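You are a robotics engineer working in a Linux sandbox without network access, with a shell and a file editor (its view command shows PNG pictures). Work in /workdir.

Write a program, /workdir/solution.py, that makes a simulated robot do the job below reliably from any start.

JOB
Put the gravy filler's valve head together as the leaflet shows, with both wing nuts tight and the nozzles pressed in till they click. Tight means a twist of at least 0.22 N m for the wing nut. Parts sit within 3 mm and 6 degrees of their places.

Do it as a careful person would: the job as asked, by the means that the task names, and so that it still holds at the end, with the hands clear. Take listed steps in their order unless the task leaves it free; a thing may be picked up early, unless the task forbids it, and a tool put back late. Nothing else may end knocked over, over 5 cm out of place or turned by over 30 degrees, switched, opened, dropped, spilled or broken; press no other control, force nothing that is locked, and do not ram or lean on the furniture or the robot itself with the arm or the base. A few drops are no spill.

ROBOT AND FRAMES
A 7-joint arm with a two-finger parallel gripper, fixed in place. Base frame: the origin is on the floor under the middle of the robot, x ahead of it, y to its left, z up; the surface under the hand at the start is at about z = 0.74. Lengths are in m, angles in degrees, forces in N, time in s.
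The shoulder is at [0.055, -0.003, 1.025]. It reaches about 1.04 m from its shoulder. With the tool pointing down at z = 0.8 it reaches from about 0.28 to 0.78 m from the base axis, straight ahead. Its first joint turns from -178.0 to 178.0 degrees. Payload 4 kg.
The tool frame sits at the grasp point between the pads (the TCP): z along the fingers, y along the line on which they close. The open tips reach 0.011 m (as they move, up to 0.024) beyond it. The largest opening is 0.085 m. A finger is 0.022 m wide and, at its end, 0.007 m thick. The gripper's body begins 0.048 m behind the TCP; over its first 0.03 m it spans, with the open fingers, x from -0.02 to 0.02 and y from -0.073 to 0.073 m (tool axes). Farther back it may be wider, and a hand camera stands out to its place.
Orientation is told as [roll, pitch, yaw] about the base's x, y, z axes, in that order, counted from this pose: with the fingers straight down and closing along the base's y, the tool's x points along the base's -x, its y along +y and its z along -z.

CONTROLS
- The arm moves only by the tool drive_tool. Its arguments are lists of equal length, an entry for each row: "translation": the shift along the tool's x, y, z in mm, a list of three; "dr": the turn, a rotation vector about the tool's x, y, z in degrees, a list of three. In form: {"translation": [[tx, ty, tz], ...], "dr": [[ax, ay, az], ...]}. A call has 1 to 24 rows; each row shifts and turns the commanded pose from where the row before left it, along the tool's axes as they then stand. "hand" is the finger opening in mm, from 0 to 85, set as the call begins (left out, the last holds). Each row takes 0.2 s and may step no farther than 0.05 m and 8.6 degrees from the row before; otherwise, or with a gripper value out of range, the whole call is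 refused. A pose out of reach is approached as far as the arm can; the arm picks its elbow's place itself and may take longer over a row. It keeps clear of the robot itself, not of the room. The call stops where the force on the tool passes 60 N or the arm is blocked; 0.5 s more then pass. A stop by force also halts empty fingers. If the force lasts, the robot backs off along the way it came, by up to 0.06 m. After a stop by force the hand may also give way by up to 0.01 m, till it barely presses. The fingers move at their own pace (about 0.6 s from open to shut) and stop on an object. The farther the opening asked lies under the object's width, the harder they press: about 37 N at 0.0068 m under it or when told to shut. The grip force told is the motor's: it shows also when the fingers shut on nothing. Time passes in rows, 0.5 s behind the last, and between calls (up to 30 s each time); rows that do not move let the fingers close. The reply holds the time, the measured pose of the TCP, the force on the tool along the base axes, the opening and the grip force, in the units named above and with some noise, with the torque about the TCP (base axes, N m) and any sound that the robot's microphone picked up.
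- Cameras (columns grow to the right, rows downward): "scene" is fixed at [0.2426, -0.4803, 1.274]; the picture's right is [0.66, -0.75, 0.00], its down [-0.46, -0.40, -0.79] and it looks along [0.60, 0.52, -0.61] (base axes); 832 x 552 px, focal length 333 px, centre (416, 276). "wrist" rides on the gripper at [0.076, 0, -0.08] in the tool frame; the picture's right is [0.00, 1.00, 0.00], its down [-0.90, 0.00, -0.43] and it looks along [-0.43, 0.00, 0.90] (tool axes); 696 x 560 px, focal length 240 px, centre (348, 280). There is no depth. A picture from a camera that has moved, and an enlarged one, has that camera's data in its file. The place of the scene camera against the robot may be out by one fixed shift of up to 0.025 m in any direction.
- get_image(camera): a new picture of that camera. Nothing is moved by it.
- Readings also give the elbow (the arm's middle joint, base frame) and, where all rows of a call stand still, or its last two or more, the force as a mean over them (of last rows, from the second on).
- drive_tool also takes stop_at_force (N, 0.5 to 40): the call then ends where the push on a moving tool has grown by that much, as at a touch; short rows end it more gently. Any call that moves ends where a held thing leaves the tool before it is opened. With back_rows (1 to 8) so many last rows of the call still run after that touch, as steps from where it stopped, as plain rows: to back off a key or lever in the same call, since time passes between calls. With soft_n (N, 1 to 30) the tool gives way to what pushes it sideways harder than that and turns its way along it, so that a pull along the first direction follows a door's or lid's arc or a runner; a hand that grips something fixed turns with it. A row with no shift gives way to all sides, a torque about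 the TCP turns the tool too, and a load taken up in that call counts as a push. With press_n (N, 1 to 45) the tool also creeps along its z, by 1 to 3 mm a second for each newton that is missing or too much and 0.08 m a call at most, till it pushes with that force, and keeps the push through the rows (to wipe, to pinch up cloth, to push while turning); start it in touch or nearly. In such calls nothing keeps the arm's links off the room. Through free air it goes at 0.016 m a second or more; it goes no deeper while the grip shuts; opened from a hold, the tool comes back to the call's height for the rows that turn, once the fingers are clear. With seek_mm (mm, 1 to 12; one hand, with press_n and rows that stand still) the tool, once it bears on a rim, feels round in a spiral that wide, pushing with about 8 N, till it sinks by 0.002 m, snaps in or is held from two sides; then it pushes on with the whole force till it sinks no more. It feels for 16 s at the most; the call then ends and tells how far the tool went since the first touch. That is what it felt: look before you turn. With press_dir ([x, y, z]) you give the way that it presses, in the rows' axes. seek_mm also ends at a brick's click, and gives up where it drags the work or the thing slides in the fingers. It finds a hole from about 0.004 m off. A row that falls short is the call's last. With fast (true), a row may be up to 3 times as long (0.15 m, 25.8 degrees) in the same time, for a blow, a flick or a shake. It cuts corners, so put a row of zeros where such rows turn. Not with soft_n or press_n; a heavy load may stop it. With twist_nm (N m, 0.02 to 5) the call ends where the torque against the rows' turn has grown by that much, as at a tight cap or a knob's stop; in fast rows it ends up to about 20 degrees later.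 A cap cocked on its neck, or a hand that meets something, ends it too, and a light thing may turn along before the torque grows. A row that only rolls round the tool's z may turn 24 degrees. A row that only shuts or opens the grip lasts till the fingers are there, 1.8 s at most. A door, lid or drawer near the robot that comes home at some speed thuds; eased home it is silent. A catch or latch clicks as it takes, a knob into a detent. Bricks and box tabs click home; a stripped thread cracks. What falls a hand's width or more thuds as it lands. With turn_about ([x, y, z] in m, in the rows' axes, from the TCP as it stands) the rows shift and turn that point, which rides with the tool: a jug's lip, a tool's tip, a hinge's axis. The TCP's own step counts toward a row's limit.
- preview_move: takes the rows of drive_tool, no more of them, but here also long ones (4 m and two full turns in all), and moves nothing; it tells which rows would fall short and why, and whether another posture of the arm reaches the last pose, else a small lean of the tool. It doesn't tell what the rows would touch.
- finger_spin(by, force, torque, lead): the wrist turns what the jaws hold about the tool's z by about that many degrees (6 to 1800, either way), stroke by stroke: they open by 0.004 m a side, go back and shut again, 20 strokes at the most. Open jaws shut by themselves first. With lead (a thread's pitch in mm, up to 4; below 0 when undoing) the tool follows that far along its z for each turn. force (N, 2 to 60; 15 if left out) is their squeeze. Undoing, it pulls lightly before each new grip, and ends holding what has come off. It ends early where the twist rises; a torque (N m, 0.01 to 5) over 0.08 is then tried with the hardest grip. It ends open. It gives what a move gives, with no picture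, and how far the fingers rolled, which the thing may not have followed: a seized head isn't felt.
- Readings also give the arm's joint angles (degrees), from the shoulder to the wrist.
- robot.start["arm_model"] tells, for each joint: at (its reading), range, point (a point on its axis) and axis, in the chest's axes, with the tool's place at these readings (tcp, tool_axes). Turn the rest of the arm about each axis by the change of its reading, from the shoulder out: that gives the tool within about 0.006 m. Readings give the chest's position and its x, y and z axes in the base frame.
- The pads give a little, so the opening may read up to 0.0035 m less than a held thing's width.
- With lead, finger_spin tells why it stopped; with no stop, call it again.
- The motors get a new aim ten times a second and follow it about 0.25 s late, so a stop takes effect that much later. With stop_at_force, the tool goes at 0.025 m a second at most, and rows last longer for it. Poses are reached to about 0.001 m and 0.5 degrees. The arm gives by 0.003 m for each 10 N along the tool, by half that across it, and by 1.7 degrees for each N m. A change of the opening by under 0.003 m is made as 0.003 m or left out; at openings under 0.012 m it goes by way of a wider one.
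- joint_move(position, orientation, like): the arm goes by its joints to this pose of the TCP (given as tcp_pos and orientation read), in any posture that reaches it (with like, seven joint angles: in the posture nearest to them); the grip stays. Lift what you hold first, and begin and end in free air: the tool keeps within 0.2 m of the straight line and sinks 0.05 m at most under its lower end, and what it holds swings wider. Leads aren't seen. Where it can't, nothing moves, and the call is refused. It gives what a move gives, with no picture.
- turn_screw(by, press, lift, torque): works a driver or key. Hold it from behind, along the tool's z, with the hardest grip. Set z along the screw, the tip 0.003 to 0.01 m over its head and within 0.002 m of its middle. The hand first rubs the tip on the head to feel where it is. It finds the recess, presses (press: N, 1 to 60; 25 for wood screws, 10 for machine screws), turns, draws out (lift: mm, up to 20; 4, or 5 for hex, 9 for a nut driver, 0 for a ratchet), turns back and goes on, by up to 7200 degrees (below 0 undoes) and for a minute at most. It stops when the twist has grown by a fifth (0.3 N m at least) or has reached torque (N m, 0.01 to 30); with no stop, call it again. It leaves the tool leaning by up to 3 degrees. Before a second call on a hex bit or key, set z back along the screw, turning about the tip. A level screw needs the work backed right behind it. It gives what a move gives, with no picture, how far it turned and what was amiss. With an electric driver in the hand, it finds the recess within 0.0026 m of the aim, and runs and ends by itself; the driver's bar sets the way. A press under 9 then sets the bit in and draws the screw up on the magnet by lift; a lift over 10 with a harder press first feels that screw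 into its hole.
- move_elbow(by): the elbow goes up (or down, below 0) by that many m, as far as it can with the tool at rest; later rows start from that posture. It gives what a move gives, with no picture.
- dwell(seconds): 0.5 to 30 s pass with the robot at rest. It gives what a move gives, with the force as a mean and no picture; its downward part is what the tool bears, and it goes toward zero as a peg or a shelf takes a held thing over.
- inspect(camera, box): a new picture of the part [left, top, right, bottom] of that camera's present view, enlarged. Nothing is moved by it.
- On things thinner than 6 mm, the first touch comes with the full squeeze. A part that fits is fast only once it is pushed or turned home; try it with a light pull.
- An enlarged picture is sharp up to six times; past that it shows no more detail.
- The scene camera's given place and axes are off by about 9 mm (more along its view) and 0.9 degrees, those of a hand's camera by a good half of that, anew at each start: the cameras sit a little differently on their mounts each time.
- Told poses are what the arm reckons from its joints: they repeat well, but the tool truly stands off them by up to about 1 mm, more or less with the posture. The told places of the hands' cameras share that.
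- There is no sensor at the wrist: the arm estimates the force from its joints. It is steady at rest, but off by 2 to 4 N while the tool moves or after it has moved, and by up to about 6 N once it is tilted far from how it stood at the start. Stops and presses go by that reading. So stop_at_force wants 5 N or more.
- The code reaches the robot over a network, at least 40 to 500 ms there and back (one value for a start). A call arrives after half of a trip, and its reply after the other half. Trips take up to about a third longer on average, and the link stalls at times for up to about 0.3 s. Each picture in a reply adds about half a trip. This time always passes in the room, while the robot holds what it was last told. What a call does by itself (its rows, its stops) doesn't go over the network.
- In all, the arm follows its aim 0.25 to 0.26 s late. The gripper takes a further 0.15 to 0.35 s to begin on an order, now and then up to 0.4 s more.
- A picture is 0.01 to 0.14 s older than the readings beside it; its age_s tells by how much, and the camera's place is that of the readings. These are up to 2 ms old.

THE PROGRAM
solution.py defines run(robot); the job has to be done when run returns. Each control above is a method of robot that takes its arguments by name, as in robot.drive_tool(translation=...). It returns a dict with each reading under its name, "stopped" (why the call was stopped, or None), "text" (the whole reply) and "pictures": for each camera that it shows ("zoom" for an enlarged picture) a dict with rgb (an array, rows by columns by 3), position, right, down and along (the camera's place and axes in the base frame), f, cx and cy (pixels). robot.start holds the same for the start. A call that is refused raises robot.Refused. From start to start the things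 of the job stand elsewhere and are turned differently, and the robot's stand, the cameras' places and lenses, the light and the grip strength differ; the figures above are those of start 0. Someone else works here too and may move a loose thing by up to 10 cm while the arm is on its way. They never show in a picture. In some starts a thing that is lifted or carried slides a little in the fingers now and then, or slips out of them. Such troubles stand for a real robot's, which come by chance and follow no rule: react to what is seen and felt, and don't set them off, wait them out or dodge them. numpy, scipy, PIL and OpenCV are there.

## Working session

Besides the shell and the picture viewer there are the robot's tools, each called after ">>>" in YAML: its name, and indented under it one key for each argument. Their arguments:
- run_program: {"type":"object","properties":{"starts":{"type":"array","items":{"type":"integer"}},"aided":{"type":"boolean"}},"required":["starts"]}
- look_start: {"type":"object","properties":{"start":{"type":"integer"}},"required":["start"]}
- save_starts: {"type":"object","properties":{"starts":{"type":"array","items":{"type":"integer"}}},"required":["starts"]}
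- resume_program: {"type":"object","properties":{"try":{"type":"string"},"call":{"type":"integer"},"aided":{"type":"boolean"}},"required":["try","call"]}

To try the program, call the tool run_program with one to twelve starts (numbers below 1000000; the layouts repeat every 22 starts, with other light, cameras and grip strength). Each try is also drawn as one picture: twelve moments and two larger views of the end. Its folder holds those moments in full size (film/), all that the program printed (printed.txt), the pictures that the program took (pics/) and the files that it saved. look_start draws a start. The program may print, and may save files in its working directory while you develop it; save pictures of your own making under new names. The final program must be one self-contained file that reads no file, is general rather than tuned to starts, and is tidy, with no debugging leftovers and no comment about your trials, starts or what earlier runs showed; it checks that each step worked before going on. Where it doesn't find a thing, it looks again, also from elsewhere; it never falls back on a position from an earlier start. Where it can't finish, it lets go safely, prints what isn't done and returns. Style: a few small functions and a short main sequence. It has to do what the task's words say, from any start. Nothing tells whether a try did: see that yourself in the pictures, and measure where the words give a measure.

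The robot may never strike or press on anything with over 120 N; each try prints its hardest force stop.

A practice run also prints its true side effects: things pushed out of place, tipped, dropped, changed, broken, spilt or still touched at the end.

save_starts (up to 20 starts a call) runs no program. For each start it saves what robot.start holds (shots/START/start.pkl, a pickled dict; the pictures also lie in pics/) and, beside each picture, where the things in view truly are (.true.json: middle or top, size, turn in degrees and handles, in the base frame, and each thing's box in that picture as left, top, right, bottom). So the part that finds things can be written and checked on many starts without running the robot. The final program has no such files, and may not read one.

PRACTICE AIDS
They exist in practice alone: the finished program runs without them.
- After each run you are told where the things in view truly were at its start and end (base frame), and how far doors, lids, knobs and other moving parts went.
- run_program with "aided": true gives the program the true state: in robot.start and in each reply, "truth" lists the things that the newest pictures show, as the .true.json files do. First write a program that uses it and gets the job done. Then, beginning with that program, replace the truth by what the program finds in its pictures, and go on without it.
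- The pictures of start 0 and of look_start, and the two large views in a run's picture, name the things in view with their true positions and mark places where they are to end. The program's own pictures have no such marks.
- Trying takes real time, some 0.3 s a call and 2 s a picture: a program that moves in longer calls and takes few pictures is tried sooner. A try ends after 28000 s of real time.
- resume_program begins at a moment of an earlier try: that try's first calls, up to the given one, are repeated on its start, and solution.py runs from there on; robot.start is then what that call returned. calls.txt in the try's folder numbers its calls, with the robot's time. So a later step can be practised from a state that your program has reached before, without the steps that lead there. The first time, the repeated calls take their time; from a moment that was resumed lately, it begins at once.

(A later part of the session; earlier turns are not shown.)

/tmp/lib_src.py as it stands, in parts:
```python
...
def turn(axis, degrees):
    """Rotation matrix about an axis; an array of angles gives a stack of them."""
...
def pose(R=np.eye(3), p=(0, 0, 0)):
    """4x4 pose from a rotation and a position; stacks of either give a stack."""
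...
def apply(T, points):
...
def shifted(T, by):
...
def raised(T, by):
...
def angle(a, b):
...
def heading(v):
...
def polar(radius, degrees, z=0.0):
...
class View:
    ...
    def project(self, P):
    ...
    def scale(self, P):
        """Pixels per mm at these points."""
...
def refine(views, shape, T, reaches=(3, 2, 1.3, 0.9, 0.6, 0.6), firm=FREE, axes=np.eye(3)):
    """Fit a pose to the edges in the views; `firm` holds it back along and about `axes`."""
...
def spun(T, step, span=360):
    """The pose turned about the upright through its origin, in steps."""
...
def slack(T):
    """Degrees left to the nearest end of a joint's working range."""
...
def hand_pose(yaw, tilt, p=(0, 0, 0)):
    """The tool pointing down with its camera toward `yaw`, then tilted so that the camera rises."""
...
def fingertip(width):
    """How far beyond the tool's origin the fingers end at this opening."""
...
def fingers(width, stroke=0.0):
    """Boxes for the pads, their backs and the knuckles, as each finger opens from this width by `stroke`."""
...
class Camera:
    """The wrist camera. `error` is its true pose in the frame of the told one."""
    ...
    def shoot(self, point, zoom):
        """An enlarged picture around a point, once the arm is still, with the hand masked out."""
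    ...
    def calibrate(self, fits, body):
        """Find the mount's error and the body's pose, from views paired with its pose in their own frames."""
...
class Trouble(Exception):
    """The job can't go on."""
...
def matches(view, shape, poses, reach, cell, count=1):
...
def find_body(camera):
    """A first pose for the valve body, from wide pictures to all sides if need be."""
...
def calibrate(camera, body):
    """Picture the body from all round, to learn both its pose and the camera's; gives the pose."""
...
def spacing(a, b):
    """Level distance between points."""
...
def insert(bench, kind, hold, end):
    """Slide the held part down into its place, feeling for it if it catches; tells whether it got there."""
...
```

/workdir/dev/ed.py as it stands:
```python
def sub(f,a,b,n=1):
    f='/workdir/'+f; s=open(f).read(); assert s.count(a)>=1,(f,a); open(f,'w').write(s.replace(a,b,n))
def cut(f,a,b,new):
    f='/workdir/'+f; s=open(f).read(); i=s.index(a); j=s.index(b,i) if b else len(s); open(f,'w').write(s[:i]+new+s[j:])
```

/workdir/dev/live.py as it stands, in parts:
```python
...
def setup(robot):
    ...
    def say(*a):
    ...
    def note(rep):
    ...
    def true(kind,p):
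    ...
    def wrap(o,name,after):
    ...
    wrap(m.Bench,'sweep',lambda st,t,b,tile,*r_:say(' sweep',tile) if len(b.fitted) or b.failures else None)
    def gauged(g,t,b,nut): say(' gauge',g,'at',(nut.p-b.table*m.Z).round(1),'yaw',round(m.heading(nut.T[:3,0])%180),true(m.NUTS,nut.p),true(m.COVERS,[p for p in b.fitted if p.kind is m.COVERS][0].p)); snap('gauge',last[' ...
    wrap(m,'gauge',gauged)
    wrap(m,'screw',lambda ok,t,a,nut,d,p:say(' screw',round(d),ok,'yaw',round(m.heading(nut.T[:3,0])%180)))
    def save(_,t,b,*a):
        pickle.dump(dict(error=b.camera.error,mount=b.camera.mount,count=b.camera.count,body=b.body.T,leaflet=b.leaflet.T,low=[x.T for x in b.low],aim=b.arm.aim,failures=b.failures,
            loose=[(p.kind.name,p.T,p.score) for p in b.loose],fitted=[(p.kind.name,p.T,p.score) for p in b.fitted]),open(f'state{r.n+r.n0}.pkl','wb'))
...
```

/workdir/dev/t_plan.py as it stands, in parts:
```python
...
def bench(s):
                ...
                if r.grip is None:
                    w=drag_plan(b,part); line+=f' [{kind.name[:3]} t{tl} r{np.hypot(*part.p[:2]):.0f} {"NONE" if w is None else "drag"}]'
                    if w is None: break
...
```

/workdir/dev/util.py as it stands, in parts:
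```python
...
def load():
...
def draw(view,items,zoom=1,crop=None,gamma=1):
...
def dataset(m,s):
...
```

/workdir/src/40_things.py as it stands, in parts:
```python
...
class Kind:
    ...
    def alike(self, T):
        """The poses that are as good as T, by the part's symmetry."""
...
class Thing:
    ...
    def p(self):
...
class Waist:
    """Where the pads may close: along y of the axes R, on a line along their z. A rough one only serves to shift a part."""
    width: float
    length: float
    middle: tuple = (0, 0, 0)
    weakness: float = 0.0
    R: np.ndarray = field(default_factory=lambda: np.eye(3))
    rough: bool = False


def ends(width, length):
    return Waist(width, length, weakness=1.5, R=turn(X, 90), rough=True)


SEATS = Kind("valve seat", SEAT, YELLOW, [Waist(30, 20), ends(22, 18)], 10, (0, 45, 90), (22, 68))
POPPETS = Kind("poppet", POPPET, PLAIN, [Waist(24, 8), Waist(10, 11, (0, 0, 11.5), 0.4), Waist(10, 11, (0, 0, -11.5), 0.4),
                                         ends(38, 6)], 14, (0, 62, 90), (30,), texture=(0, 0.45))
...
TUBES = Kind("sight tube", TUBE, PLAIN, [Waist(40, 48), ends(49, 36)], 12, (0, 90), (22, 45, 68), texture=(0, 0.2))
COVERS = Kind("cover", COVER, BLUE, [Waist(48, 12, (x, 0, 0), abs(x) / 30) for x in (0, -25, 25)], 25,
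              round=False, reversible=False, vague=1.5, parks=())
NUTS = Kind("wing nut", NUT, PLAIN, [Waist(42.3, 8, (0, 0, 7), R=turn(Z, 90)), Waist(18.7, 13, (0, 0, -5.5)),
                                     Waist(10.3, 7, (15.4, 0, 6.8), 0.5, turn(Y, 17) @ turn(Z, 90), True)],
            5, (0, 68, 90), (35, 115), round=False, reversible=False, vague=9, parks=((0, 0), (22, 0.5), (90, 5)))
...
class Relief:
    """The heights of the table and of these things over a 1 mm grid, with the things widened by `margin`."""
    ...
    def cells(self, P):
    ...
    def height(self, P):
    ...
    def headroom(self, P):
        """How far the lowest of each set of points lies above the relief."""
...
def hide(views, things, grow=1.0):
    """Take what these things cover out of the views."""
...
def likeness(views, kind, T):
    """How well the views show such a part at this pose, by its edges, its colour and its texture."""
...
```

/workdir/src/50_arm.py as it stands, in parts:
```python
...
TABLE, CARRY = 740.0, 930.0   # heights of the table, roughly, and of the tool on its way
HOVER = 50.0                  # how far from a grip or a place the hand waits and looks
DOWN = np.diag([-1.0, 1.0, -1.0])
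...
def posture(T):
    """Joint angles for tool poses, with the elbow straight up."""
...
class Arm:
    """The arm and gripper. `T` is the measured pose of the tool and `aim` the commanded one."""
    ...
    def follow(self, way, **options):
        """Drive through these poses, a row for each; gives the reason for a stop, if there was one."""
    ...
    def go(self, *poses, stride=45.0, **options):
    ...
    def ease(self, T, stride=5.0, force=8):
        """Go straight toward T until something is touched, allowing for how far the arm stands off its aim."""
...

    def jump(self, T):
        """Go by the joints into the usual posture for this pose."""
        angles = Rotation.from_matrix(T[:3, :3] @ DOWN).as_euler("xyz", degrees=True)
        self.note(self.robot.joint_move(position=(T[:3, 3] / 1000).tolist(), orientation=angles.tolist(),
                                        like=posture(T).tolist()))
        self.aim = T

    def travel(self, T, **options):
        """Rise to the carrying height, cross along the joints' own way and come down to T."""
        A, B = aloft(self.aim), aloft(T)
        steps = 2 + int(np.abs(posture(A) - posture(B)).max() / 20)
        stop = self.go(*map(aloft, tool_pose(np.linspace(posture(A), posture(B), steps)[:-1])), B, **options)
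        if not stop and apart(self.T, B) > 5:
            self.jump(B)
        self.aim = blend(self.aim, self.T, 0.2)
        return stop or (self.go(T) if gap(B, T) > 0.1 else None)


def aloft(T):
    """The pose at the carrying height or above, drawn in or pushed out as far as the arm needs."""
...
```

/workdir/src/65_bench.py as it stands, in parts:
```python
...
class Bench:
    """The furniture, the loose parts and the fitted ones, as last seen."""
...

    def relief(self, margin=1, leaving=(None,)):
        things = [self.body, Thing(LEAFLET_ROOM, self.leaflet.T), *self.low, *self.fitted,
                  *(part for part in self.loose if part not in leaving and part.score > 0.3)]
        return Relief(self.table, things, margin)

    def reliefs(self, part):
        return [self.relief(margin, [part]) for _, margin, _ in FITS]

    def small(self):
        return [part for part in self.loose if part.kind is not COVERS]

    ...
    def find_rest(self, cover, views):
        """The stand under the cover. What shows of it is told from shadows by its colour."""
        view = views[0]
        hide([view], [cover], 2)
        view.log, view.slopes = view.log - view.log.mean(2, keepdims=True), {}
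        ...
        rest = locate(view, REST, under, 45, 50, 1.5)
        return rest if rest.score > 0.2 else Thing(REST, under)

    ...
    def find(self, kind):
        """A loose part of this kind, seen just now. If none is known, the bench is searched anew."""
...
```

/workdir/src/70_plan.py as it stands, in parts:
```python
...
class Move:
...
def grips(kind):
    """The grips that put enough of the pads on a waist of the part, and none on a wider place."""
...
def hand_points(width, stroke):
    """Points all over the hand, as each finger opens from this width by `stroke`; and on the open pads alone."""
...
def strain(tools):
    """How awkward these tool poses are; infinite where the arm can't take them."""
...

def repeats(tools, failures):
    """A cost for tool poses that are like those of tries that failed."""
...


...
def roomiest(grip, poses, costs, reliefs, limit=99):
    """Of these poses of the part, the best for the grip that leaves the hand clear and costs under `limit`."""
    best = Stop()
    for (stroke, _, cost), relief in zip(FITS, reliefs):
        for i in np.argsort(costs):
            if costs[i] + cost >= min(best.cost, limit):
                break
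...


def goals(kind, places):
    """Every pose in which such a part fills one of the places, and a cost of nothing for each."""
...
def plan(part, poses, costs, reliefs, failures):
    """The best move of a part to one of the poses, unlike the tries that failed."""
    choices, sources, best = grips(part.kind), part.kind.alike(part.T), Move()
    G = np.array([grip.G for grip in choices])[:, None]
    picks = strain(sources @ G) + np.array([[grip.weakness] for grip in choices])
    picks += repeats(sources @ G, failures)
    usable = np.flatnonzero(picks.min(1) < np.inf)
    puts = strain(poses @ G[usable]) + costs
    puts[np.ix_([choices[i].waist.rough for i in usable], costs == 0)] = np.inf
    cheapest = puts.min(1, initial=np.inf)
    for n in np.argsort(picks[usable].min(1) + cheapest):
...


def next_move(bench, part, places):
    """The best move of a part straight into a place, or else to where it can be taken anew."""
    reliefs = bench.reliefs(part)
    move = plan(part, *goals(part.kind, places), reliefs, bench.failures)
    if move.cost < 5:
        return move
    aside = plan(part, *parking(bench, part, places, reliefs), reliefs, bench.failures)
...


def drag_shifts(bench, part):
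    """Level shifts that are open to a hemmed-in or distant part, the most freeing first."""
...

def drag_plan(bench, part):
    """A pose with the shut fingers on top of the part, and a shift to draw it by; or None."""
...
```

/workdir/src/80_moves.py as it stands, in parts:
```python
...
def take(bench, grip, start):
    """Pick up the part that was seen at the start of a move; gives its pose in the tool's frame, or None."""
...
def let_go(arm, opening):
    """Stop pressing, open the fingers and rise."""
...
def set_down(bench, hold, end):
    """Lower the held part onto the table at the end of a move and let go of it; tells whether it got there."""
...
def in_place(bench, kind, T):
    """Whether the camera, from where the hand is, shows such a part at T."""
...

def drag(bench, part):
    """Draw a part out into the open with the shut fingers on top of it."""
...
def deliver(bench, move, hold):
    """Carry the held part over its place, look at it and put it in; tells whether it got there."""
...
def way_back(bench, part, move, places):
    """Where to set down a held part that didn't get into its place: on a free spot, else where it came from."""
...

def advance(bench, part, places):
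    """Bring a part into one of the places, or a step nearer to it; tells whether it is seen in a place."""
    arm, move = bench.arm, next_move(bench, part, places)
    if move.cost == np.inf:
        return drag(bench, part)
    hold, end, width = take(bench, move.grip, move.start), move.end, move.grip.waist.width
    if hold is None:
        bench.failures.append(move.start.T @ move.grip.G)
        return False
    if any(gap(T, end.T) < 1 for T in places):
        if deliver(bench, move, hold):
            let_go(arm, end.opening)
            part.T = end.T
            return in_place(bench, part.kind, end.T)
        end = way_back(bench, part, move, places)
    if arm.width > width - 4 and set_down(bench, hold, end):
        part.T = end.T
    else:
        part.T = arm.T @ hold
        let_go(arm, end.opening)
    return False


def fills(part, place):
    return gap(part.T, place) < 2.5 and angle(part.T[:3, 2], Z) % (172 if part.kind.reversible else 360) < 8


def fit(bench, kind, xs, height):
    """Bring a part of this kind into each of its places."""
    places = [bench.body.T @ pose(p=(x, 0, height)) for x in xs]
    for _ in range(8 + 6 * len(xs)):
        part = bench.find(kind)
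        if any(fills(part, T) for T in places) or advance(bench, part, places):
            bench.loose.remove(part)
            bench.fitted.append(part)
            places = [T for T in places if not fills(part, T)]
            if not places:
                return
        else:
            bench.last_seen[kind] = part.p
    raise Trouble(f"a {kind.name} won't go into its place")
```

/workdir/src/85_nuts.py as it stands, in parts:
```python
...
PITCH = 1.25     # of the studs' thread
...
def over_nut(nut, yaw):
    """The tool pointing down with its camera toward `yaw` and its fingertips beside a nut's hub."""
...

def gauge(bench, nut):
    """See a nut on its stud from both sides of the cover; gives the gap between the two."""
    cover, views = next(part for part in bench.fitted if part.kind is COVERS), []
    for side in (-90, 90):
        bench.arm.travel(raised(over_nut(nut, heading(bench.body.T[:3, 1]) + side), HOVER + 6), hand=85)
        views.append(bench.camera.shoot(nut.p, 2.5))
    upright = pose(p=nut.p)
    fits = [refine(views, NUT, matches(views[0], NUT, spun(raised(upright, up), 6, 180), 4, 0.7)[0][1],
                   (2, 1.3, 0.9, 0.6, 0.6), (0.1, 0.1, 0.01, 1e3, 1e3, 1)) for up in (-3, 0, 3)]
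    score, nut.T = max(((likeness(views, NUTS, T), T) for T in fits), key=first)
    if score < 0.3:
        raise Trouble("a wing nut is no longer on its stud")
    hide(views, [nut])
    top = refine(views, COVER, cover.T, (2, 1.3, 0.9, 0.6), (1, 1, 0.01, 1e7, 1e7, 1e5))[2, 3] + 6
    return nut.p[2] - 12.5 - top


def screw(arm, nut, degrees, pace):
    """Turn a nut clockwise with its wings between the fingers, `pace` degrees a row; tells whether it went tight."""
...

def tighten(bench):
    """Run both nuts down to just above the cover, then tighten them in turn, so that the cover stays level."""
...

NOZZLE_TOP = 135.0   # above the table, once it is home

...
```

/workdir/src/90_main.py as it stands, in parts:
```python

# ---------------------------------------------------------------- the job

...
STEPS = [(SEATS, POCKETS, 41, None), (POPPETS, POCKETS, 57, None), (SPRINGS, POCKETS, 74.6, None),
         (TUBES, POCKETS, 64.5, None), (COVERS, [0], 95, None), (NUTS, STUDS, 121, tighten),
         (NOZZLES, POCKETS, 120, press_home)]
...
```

```bash
cd /workdir && cat > dev/see.py <<'EOF'
import sys; A=sys.argv[1:]; sys.argv=['x']; sys.path.insert(0,'/workdir/dev')
from t_plan import *
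ims=[]
for a in A:
    s,x,y,h=map(int,a.split(',')); D=dataset(m,s); b=bench(s); P=np.array([x,y,750.])
    vs=[D['view'](i) for i in range(len(D['log']))]
    def q(v):
        uv=v.project(P); H,W=v.free.shape
        return min(uv[0],W-uv[0],uv[1],H-uv[1],h*v.scale(P))*1.0
    v=max(vs,key=q)
    ims.append(draw(v,[(t.shape,t.T) for t in b.loose if spacing(t.p,P)<200]+[(t.shape,t.T,(0,255,255)) for t in b.low],crop=(P,h,420),gamma=0.8))
while len(ims)%3: ims.append(ims[0]*0)
cv2.imwrite('/workdir/pics/m1.png',np.vstack([np.hstack(ims[i:i+3]) for i in range(0,len(ims),3)])[...,::-1])
EOF
OMP_NUM_THREADS=1 python dev/see.py 12,-80,-765,100 2,806,-267,80 2,617,170,80 14,626,0,150 7,570,-100,100 8,800,-230,100; python - <<'EOF'
import json
for s in (12,2,14):
    seen=set()
    for f in ('scene','wrist'):
        for t in json.load(open(f'/workdir/shots/{s}/pics/000_{f}.true.json')):
            if ('nut' in t['name'] or 'cover' in t['name']) and str(t['centre']) not in seen: seen.add(str(t['centre'])); print(s,{k:v for k,v in t.items() if k not in('box','size')})
EOF
```

```text
Traceback (most recent call last):
  File "<stdin>", line 6, in <module>
TypeError: string indices must be integers, not 'str'
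```

View /workdir/pics/m1.png

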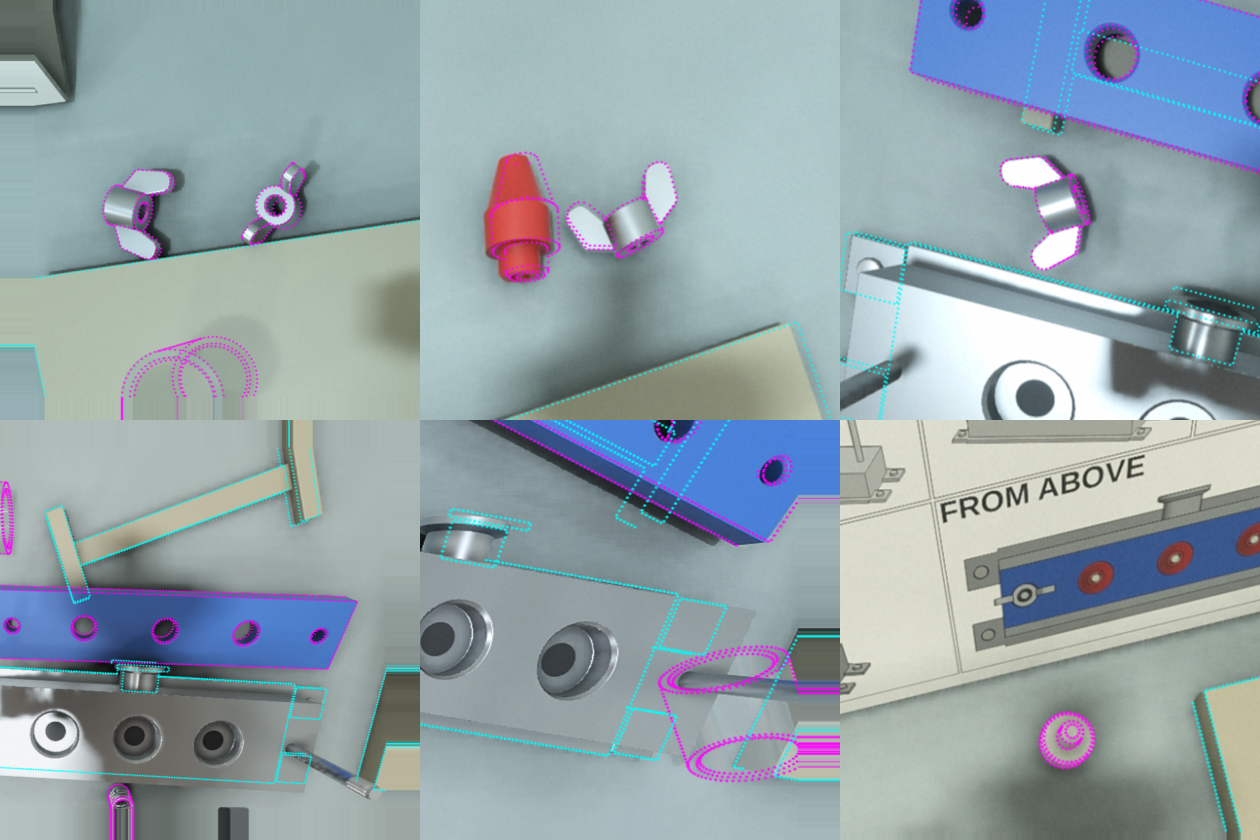

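```bash
cd /workdir && pkill -f t_plan.py; tail -n +5 /tmp/plan1.log; tail -n +7 /tmp/plan2.log; python - <<'EOF'
exec(open('/workdir/dev/ed.py').read())
sub('src/40_things.py','''def ends(width, length):
    return Waist(width, length, weakness=1.5, R=turn(X, 90), rough=True)''','''def ends(width, length, middle=(0, 0, 0)):
    return Waist(width, length, middle, 1.5, turn(X, 90), True)''')
sub('src/40_things.py','''turn(Y, 17) @ turn(Z, 90), True)],''','''turn(Y, 17) @ turn(Z, 90), True),
                                     ends(14, 18, (0, 0, -5.5))],''')
sub('src/40_things.py','for x in (0, -25, 25)]','for x in (0, -20, 20, -40, 40)]')
sub('src/70_plan.py','''    weakness: float = 0.0


@dataclass(eq=False)
class Stop''','''    weakness: float = 0.0

    @functools.cached_property
    def corners(self):
        """The corners of the barely open hand, in the part's frame."""
        boxes = fingers(self.waist.width, FITS[-1][0]) + PALM
        return np.float32(apply(self.G, [corner for box in boxes for corner in itertools.product(*box)]))


@dataclass(eq=False)
class Stop''')
sub('src/70_plan.py','''def repeats(''','''def awkwardness(choices, poses, relief):
    """For each grip and each pose of its part, the strain; infinite also where a corner of the hand fouls something."""
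    costs = strain(poses @ np.array([grip.G for grip in choices]).reshape(-1, 1, 4, 4))
    for grip, row in zip(choices, costs):
        able = np.flatnonzero(row < np.inf)
        row[able[relief.headroom(apply(poses[able], grip.corners)) < 2]] = np.inf
    return costs


def repeats(''')
cut('src/70_plan.py','''    choices, sources, best''','''    cheapest =''','''    choices, sources, best = grips(part.kind), part.kind.alike(part.T), Move()
    picks = awkwardness(choices, sources, reliefs[-1]) + np.array([[grip.weakness] for grip in choices])
    picks += repeats(sources @ np.array([grip.G for grip in choices])[:, None], failures)
    usable = np.flatnonzero(picks.min(1) < np.inf)
    puts = awkwardness([choices[i] for i in usable], poses, reliefs[-1]) + costs
    puts[np.ix_(np.array([choices[i].waist.rough for i in usable], bool), costs == 0)] = np.inf
''')
sub('src/70_plan.py','''    best = Stop()
    for (stroke''','''    best = Stop()
    for (stroke''')
cut('src/70_plan.py','def drag_shifts',None,'''def drag_shifts(bench, part, places):
    """Level shifts that are open to a hemmed-in or distant part: those after which it can be taken, else the most freeing."""
    relief, cloud = bench.relief(0, [part, bench.low[-1]] if part.kind is COVERS else [part]), part.cloud[::5]
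    room, reliefs = ndimage.distance_transform_edt(relief.map < cloud[:, 2].min() + 3), bench.reliefs(part)

    def overlap(shift):
        return np.sum(cloud[:, 2] < relief.height(cloud + shift) - 2)

    def gain(shift):
        return min(room[relief.cells(cloud + shift)].min(), 30) - 0.5 * max(np.hypot(*(part.p + shift)[:2]), 650)

    def cost(shift):
        T = shifted(part.T, shift)
        T = raised(T, max(0, -reliefs[-1].headroom(apply(T, part.shape.cloud))) * (part.kind is COVERS))
        poses, costs = (T[None], np.ones(1)) if part.kind.parks else goals(part.kind, places)
        return min(plan(Thing(part.shape, T, part.kind), poses, costs, reliefs, []).cost, 20) - gain(shift) / 15

    shifts = [shift for far in (20, 40) for shift in polar(far, np.arange(0, 360, 20))
              if all(overlap(share * shift) <= overlap(0) + 2 for share in (0.15, 0.3, 0.6, 1))]
    return sorted(shifts, key=cost)


def drag_plan(bench, part, places):
    """A pose with the shut fingers on top of the part, and a shift to draw it by; or None."""
    own, relief, hand = Relief(bench.table, [part], 0), bench.relief(2, [part]), hand_points(0, 0)[0]
    tools = np.array([hand_pose(heading(part.p) + yaw, tilt) @ pose(p=(x, y, -fingertip(0)))
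                      for yaw in range(-135, 136, 15) for tilt in range(-30, 51, 10)
                      for x in range(-12, 13, 4) for y in (-8, -4, 0, 4, 8)])
    tools = shifted(tools, np.r_[part.p[:2], part.cloud[:, 2].max()])
    costs = strain(tools) + spacing(apply(tools, [fingertip(0) * Z])[:, 0], part.p) / 8 + repeats(tools, bench.failures)
    for shift in drag_shifts(bench, part, places)[:6]:
        for T in tools[np.argsort(costs)[:np.sum(costs < np.inf)]]:
            points = apply(T, hand)
            gaps = points[:, 2] - own.height(points)
            T, points, touch = raised(T, -gaps.min()), points - gaps.min() * Z, points[gaps < gaps.min() + 1]
            if (own.height(touch).min() > bench.table + 6 and min(slack(T), slack(shifted(T, shift))) > 0
                    and all(relief.headroom(points + share * shift) > 2 for share in (0, 0.3, 0.6, 1))):
                return T, shift
''')
sub('src/80_moves.py','def drag(bench, part):','def drag(bench, part, places):')
sub('src/80_moves.py','drag_plan(bench, part)','drag_plan(bench, part, places)')
sub('src/80_moves.py','return drag(bench, part)','return drag(bench, part, places)')
sub('dev/t_plan.py','w=drag_plan(b,part)','w=drag_plan(b,part,places)')
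sub('dev/t_plan.py','''else "drag"}]\'''','''else "drag"+str(w[1][:2].round())}]\'''')
EOF
(OMP_NUM_THREADS=1 nohup python dev/t_plan.py x 12 14 17 3 5 11 13 21 7 > /tmp/plan1.log 2>&1 &) ; (OMP_NUM_THREADS=1 nohup python dev/t_plan.py x 2 20 8 4 6 9 1 0 10 > /tmp/plan2.log 2>&1 &); sleep 420; cat /tmp/plan1.log /tmp/plan2.log
```

```text
[1419, 2059, 1415, 907, 5325, 2653, 4310]
12 83s  val 2.4u [win t0 r770 drag[-20. -35.]] win 3.0L win 2.4r noz 0.9L
14 78s  val 0.8u spr 0.4L [cov t19 r626 drag[15. 13.]] [cov t19 r642 drag[-3. 20.]] [cov t19 r640 drag[-3. 20.]] [cov t19 r639 drag[-3. 20.]] LOOP win 2.4r win 1.9r noz 0.6L noz 2.2L
17 54s  val 1.2u [pop t62 r595 drag[ 7. 39.]] win 4.6u(t90 w10 64/28 o12/12) noz 2.3L noz 5.2L(t90 w16 15/15 o4/12)
3 75s  win 0.8r win 3.1L win 2.4r noz 0.4L
5 57s  win 3.0L win 2.4r noz 0.4L noz 0.4L
[1419, 2059, 1415, 907, 5325, 2653, 4310]
2 96s  win 3.3L win 2.4r win 3.0L win 2.4r noz 0.5L
20 75s  win 2.9L win 2.4r win 2.4r noz 4.3(t90 w25 40/52 o6/12) noz 0.4L
8 79s  val 1.2u val 1.0u win 4.5L(t73 w14 28/30 o6/12) win 3.1r [noz t90 r944 drag[-40.   0.]] noz 3.0L noz 0.4L
4 70s  val 0.8L val 1.3u spr 0.6L [win t90 r840 drag[-31. -26.]] win 3.1r noz 0.6L
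6 62s  val 2.0L val 1.3u win 1.9r win 0.9r noz 3.5u(t90 w25 33/60 o12/12)
```

```bash
cd /workdir && pkill -f t_plan.py; tail -n +7 /tmp/plan1.log; tail -n +7 /tmp/plan2.log; python - <<'EOF'
exec(open('/workdir/dev/ed.py').read())
sub('src/70_plan.py','''    costs = strain(poses @ np.array([grip.G for grip in choices]).reshape(-1, 1, 4, 4))
''','''    G = np.array([grip.G for grip in choices]).reshape(-1, 1, 4, 4)
    costs = np.concatenate([strain(poses @ some) for some in np.array_split(G, 1 + len(G) * len(poses) // 40000)])
''')
cut('src/70_plan.py','    room, reliefs =','    def overlap','''    reliefs = bench.reliefs(part)
    low, tall = (ndimage.distance_transform_edt(relief.map < cloud[:, 2].min() + height) for height in (3, 35))

''')
sub('src/70_plan.py','''        return min(room[relief.cells(cloud + shift)].min(), 30) - 0.5 * max(np.hypot(*(part.p + shift)[:2]), 650)
''','''        cells, far = relief.cells(cloud + shift), np.hypot(*(part.p + shift)[:2])
        return min(low[cells].min(), 30) + min(tall[cells].min(), 80) - 0.5 * max(far, 680)
''')
cut('src/80_moves.py','def advance',None,'''def advance(bench, part, places):
    """Bring a part into one of the places, or a step nearer to it; tells whether it is seen in a place."""
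    arm, move = bench.arm, next_move(bench, part, places)
    if move.cost == np.inf:
        return drag(bench, part, places)
    hold, end = take(bench, move.grip, move.start), move.end
    if hold is None:
        bench.failures.append(move.start.T @ move.grip.G)
        return False
    if any(gap(T, end.T) < 1 for T in places):
        if deliver(bench, move, hold):
            let_go(arm, end.opening)
            part.T = end.T
            return in_place(bench, part.kind, end.T)
        end = way_back(bench, part, move, places)
    for stop in (end, move.start):
        if arm.holding() and set_down(bench, hold, stop):
            part.T = stop.T
            return False
    part.T = arm.T @ hold
    arm.put_down()
    return False


def fills(part, place):
    return gap(part.T, place) < 2.5 and angle(part.T[:3, 2], Z) % (172 if part.kind.reversible else 360) < 8


def fit(bench, kind, places):
    """Bring a part of this kind into each of these places that is still empty."""
    for _ in range(10 + 6 * len(places)):
        empty = [T for T in places if not any(spacing(part.p, T[:3, 3]) < 5 for part in bench.those(kind))]
        if not empty:
            return
        part = bench.find(kind)
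        if any(fills(part, T) for T in empty) or advance(bench, part, empty):
            bench.loose.remove(part)
            bench.fitted.append(part)
        else:
            bench.last_seen[kind] = part.p
    raise Trouble(f"a {kind.name} won't go into its place")
''')
sub('src/65_bench.py','''    def small(self):''','''    def those(self, kind):
        return [part for part in self.fitted if part.kind is kind]

    def unfit(self, part):
        """Count a part as loose again."""
        self.fitted.remove(part)
        self.loose.append(part)

    def small(self):''')
sub('src/50_arm.py','''    def jump(self, T):
        """Go by the joints into the usual posture for this pose."""
        angles = Rotation.from_matrix(T[:3, :3] @ DOWN).as_euler("xyz", degrees=True)
        self.note(self.robot.joint_move(position=(T[:3, 3] / 1000).tolist(), orientation=angles.tolist(),
                                        like=posture(T).tolist()))
        self.aim = T
''','''    def holding(self):
        return self.reply["gripper_force"] > 8 and self.width > 4

    def put_down(self):
        """Lower whatever the hand holds till it bears, and open the fingers."""
        if self.holding():
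            self.ease(raised(self.aim, TABLE - self.aim[2, 3]), force=6)
            self.grip(self.width + 12)
        self.go(aloft(self.aim))

    def jump(self, T):
        """Go by the joints into the usual posture for this pose; gives the reason if it can't."""
        angles = Rotation.from_matrix(T[:3, :3] @ DOWN).as_euler("xyz", degrees=True)
        try:
            stop = self.note(self.robot.joint_move(position=(T[:3, 3] / 1000).tolist(), orientation=angles.tolist(),
                                                   like=posture(T).tolist()))
        except self.robot.Refused as refusal:
            return str(refusal)
        self.aim = self.T if stop else T
        return stop
''')
sub('src/50_arm.py','''            self.jump(B)
''','''            stop = self.jump(B)
''')
cut('src/85_nuts.py','def gauge','def screw','''def gauge(bench, nut):
    """See a nut on its stud from both sides of the cover; gives the gap between the two, or None if it is gone."""
    views = []
    for side in (-90, 90):
        bench.arm.travel(raised(over_nut(nut, heading(bench.body.T[:3, 1]) + side), HOVER + 6), hand=85)
        views.append(bench.camera.shoot(nut.p, 2.5))
    fits = [refine(views, NUT, matches(views[0], NUT, spun(pose(p=nut.p + up * Z), 6, 180), 4, 0.7)[0][1],
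                   (2, 1.3, 0.9, 0.6, 0.6), (0.1, 0.1, 0.01, 1e3, 1e3, 1)) for up in (-3, 0, 3, 6)]
    score, T = max(((likeness(views, NUTS, T), T) for T in fits), key=first)
    if score < 0.3:
        return bench.unfit(nut)
    nut.T = T
    hide(views, [nut])
    cover = refine(views, COVER, bench.those(COVERS)[0].T, (2, 1.3, 0.9, 0.6), (1, 1, 0.01, 1e7, 1e7, 1e5))
    return nut.p[2] - cover[2, 3] - 18.5


''')
cut('src/85_nuts.py','def tighten','# -------','''def run_down(bench, nut):
    """Spin a nut down till it is just clear of the cover; tells whether it is there."""
    for _ in range(5):
        left = gauge(bench, nut)
        if left is None or left < 0.9:
            return left is not None
        screw(bench.arm, nut, 360 * min((left - 0.5) / PITCH, 5.5), 23)
    raise Trouble("a wing nut doesn't follow its thread")


def tighten(bench):
    """Run both nuts down, then tighten them in turn so that the cover stays level; tells whether both are tight on it."""
    nuts, in_a_row = bench.those(NUTS), 0
    if not all(run_down(bench, nut) for nut in nuts):
        return False
    for nut in nuts * 8:
        in_a_row = in_a_row + 1 if screw(bench.arm, nut, 120, 5) else 0
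        if in_a_row == 4:
            return all(left is not None and left < 1.2 for left in [gauge(bench, nut) for nut in nuts])
    return False


''')
cut('src/85_nuts.py','NOZZLE_TOP =',None,'''NOZZLE_HOME = 113.0   # the height of its middle above the table


def press(bench, nozzle):
    """Press on a nozzle with the shut fingertips, harder each time; tells whether it clicked or is seen to be home."""
    arm, home = bench.arm, pose(p=np.r_[nozzle.p[:2], bench.table + NOZZLE_HOME])
    tool = hand_pose(heading(nozzle.p), 0, home[:3, 3] + (22 + fingertip(0)) * Z)
    arm.travel(raised(tool, 20), hand=0)
    for force in (30, 38, 45):
        arm.ease(tool, 2, 6)
        arm.follow([arm.aim] * 10, press_n=force)
        clicked = any(sound in arm.reply["text"] for sound in ("snap", "click"))
        down = arm.T[2, 3] < tool[2, 3] + 2.5
        arm.go(raised(tool, 20), stride=10)
        if down:
            break
    if not (clicked and down):
        arm.go(raised(tool, HOVER), hand=85)
        if not in_place(bench, NOZZLES, home if down else nozzle.T):
            return bench.unfit(nozzle)
    nozzle.T = home if down else nozzle.T
    return down


def press_home(bench):
    return all([press(bench, nozzle) for nozzle in bench.those(NOZZLES)])
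''')
cut('src/90_main.py','def run',None,'''def assemble(bench, kind, xs, height, fasten):
    """One step of the leaflet."""
    for _ in range(3):
        fit(bench, kind, [bench.body.T @ pose(p=(x, 0, height)) for x in xs])
        if fasten is None or fasten(bench):
            return
    raise Trouble(f"the {kind.name}s can't be made fast")


def run(robot):
    arm, steps = Arm(robot), list(STEPS)
    try:
        camera = Camera(arm)
        bench = Bench(camera, calibrate(camera, find_body(camera)))
        while steps:
            assemble(bench, *steps[0])
            del steps[0]
        print("The valve head is together: the wing nuts are tight and the nozzles are home.")
    except (Trouble, robot.Refused) as trouble:
        print(f"Stopped: {trouble}. Steps not done:", ", ".join(kind.name for kind, *_ in steps))
    arm.put_down()
    arm.go(aloft(raised(arm.aim, 2 * HOVER)))
''')
sub('dev/live.py',"say(' gauge',g,'at'","say(' gauge',g,'at'")
sub('dev/live.py',"    def save(","    wrap(m,'press',lambda ok,t,b,n:say(' press',ok))\n    def save(")
EOF
cp dev/full.py solution.py; OMP_NUM_THREADS=1 timeout 500 python dev/t_plan.py x 14; : > /tmp/mem.log
```

```text
11 69s  win 1.6r win 1.3r noz 0.4L noz 0.4L noz 0.4L
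13 44s  win 2.4L win 2.4r
9 89s  val 1.0u val 1.3u sig 0.8L win 1.5L win 2.4r [noz t90 r967 drag[-38. -14.]] [noz t90 r936 drag[-40.   0.]] noz 1.7L noz 0.4L
[1419, 2059, 1415, 907, 5325, 2653, 4310]
14 80s  val 0.8u spr 0.4L [cov t19 r626 drag[15. 13.]] [cov t19 r642 drag[-3. 20.]] [cov t19 r640 drag[-3. 20.]] [cov t19 r639 drag[-3. 20.]] LOOP win 2.4r win 1.9r noz 0.6L noz 2.2L
```

```bash
cd /workdir && python - <<'EOF'
exec(open('/workdir/dev/ed.py').read())
cut('src/65_bench.py','    def relief(','    def reliefs','''    def relief(self, margin=1, leaving=()):
        things = [self.body, Thing(LEAFLET_ROOM, self.leaflet.T), *self.low, *self.fitted,
                  *(part for part in self.loose if part.score > 0.3)]
        return Relief(self.table, [thing for thing in things if thing not in leaving], margin)

''')
sub('src/65_bench.py','rest if rest.score > 0.2 else Thing(REST, under)','rest if rest.score > 0.2 else Thing(REST, under)')
EOF
OMP_NUM_THREADS=1 timeout 500 python dev/t_plan.py x 14
```

```text
[1419, 2059, 1415, 907, 5325, 2653, 4310]
14 95s  val 0.8u spr 0.4L [cov t19 r626 drag[40.  0.]] [cov t19 r666 drag[40.  0.]] win 2.4r win 1.9r noz 0.6L noz 2.2L
```

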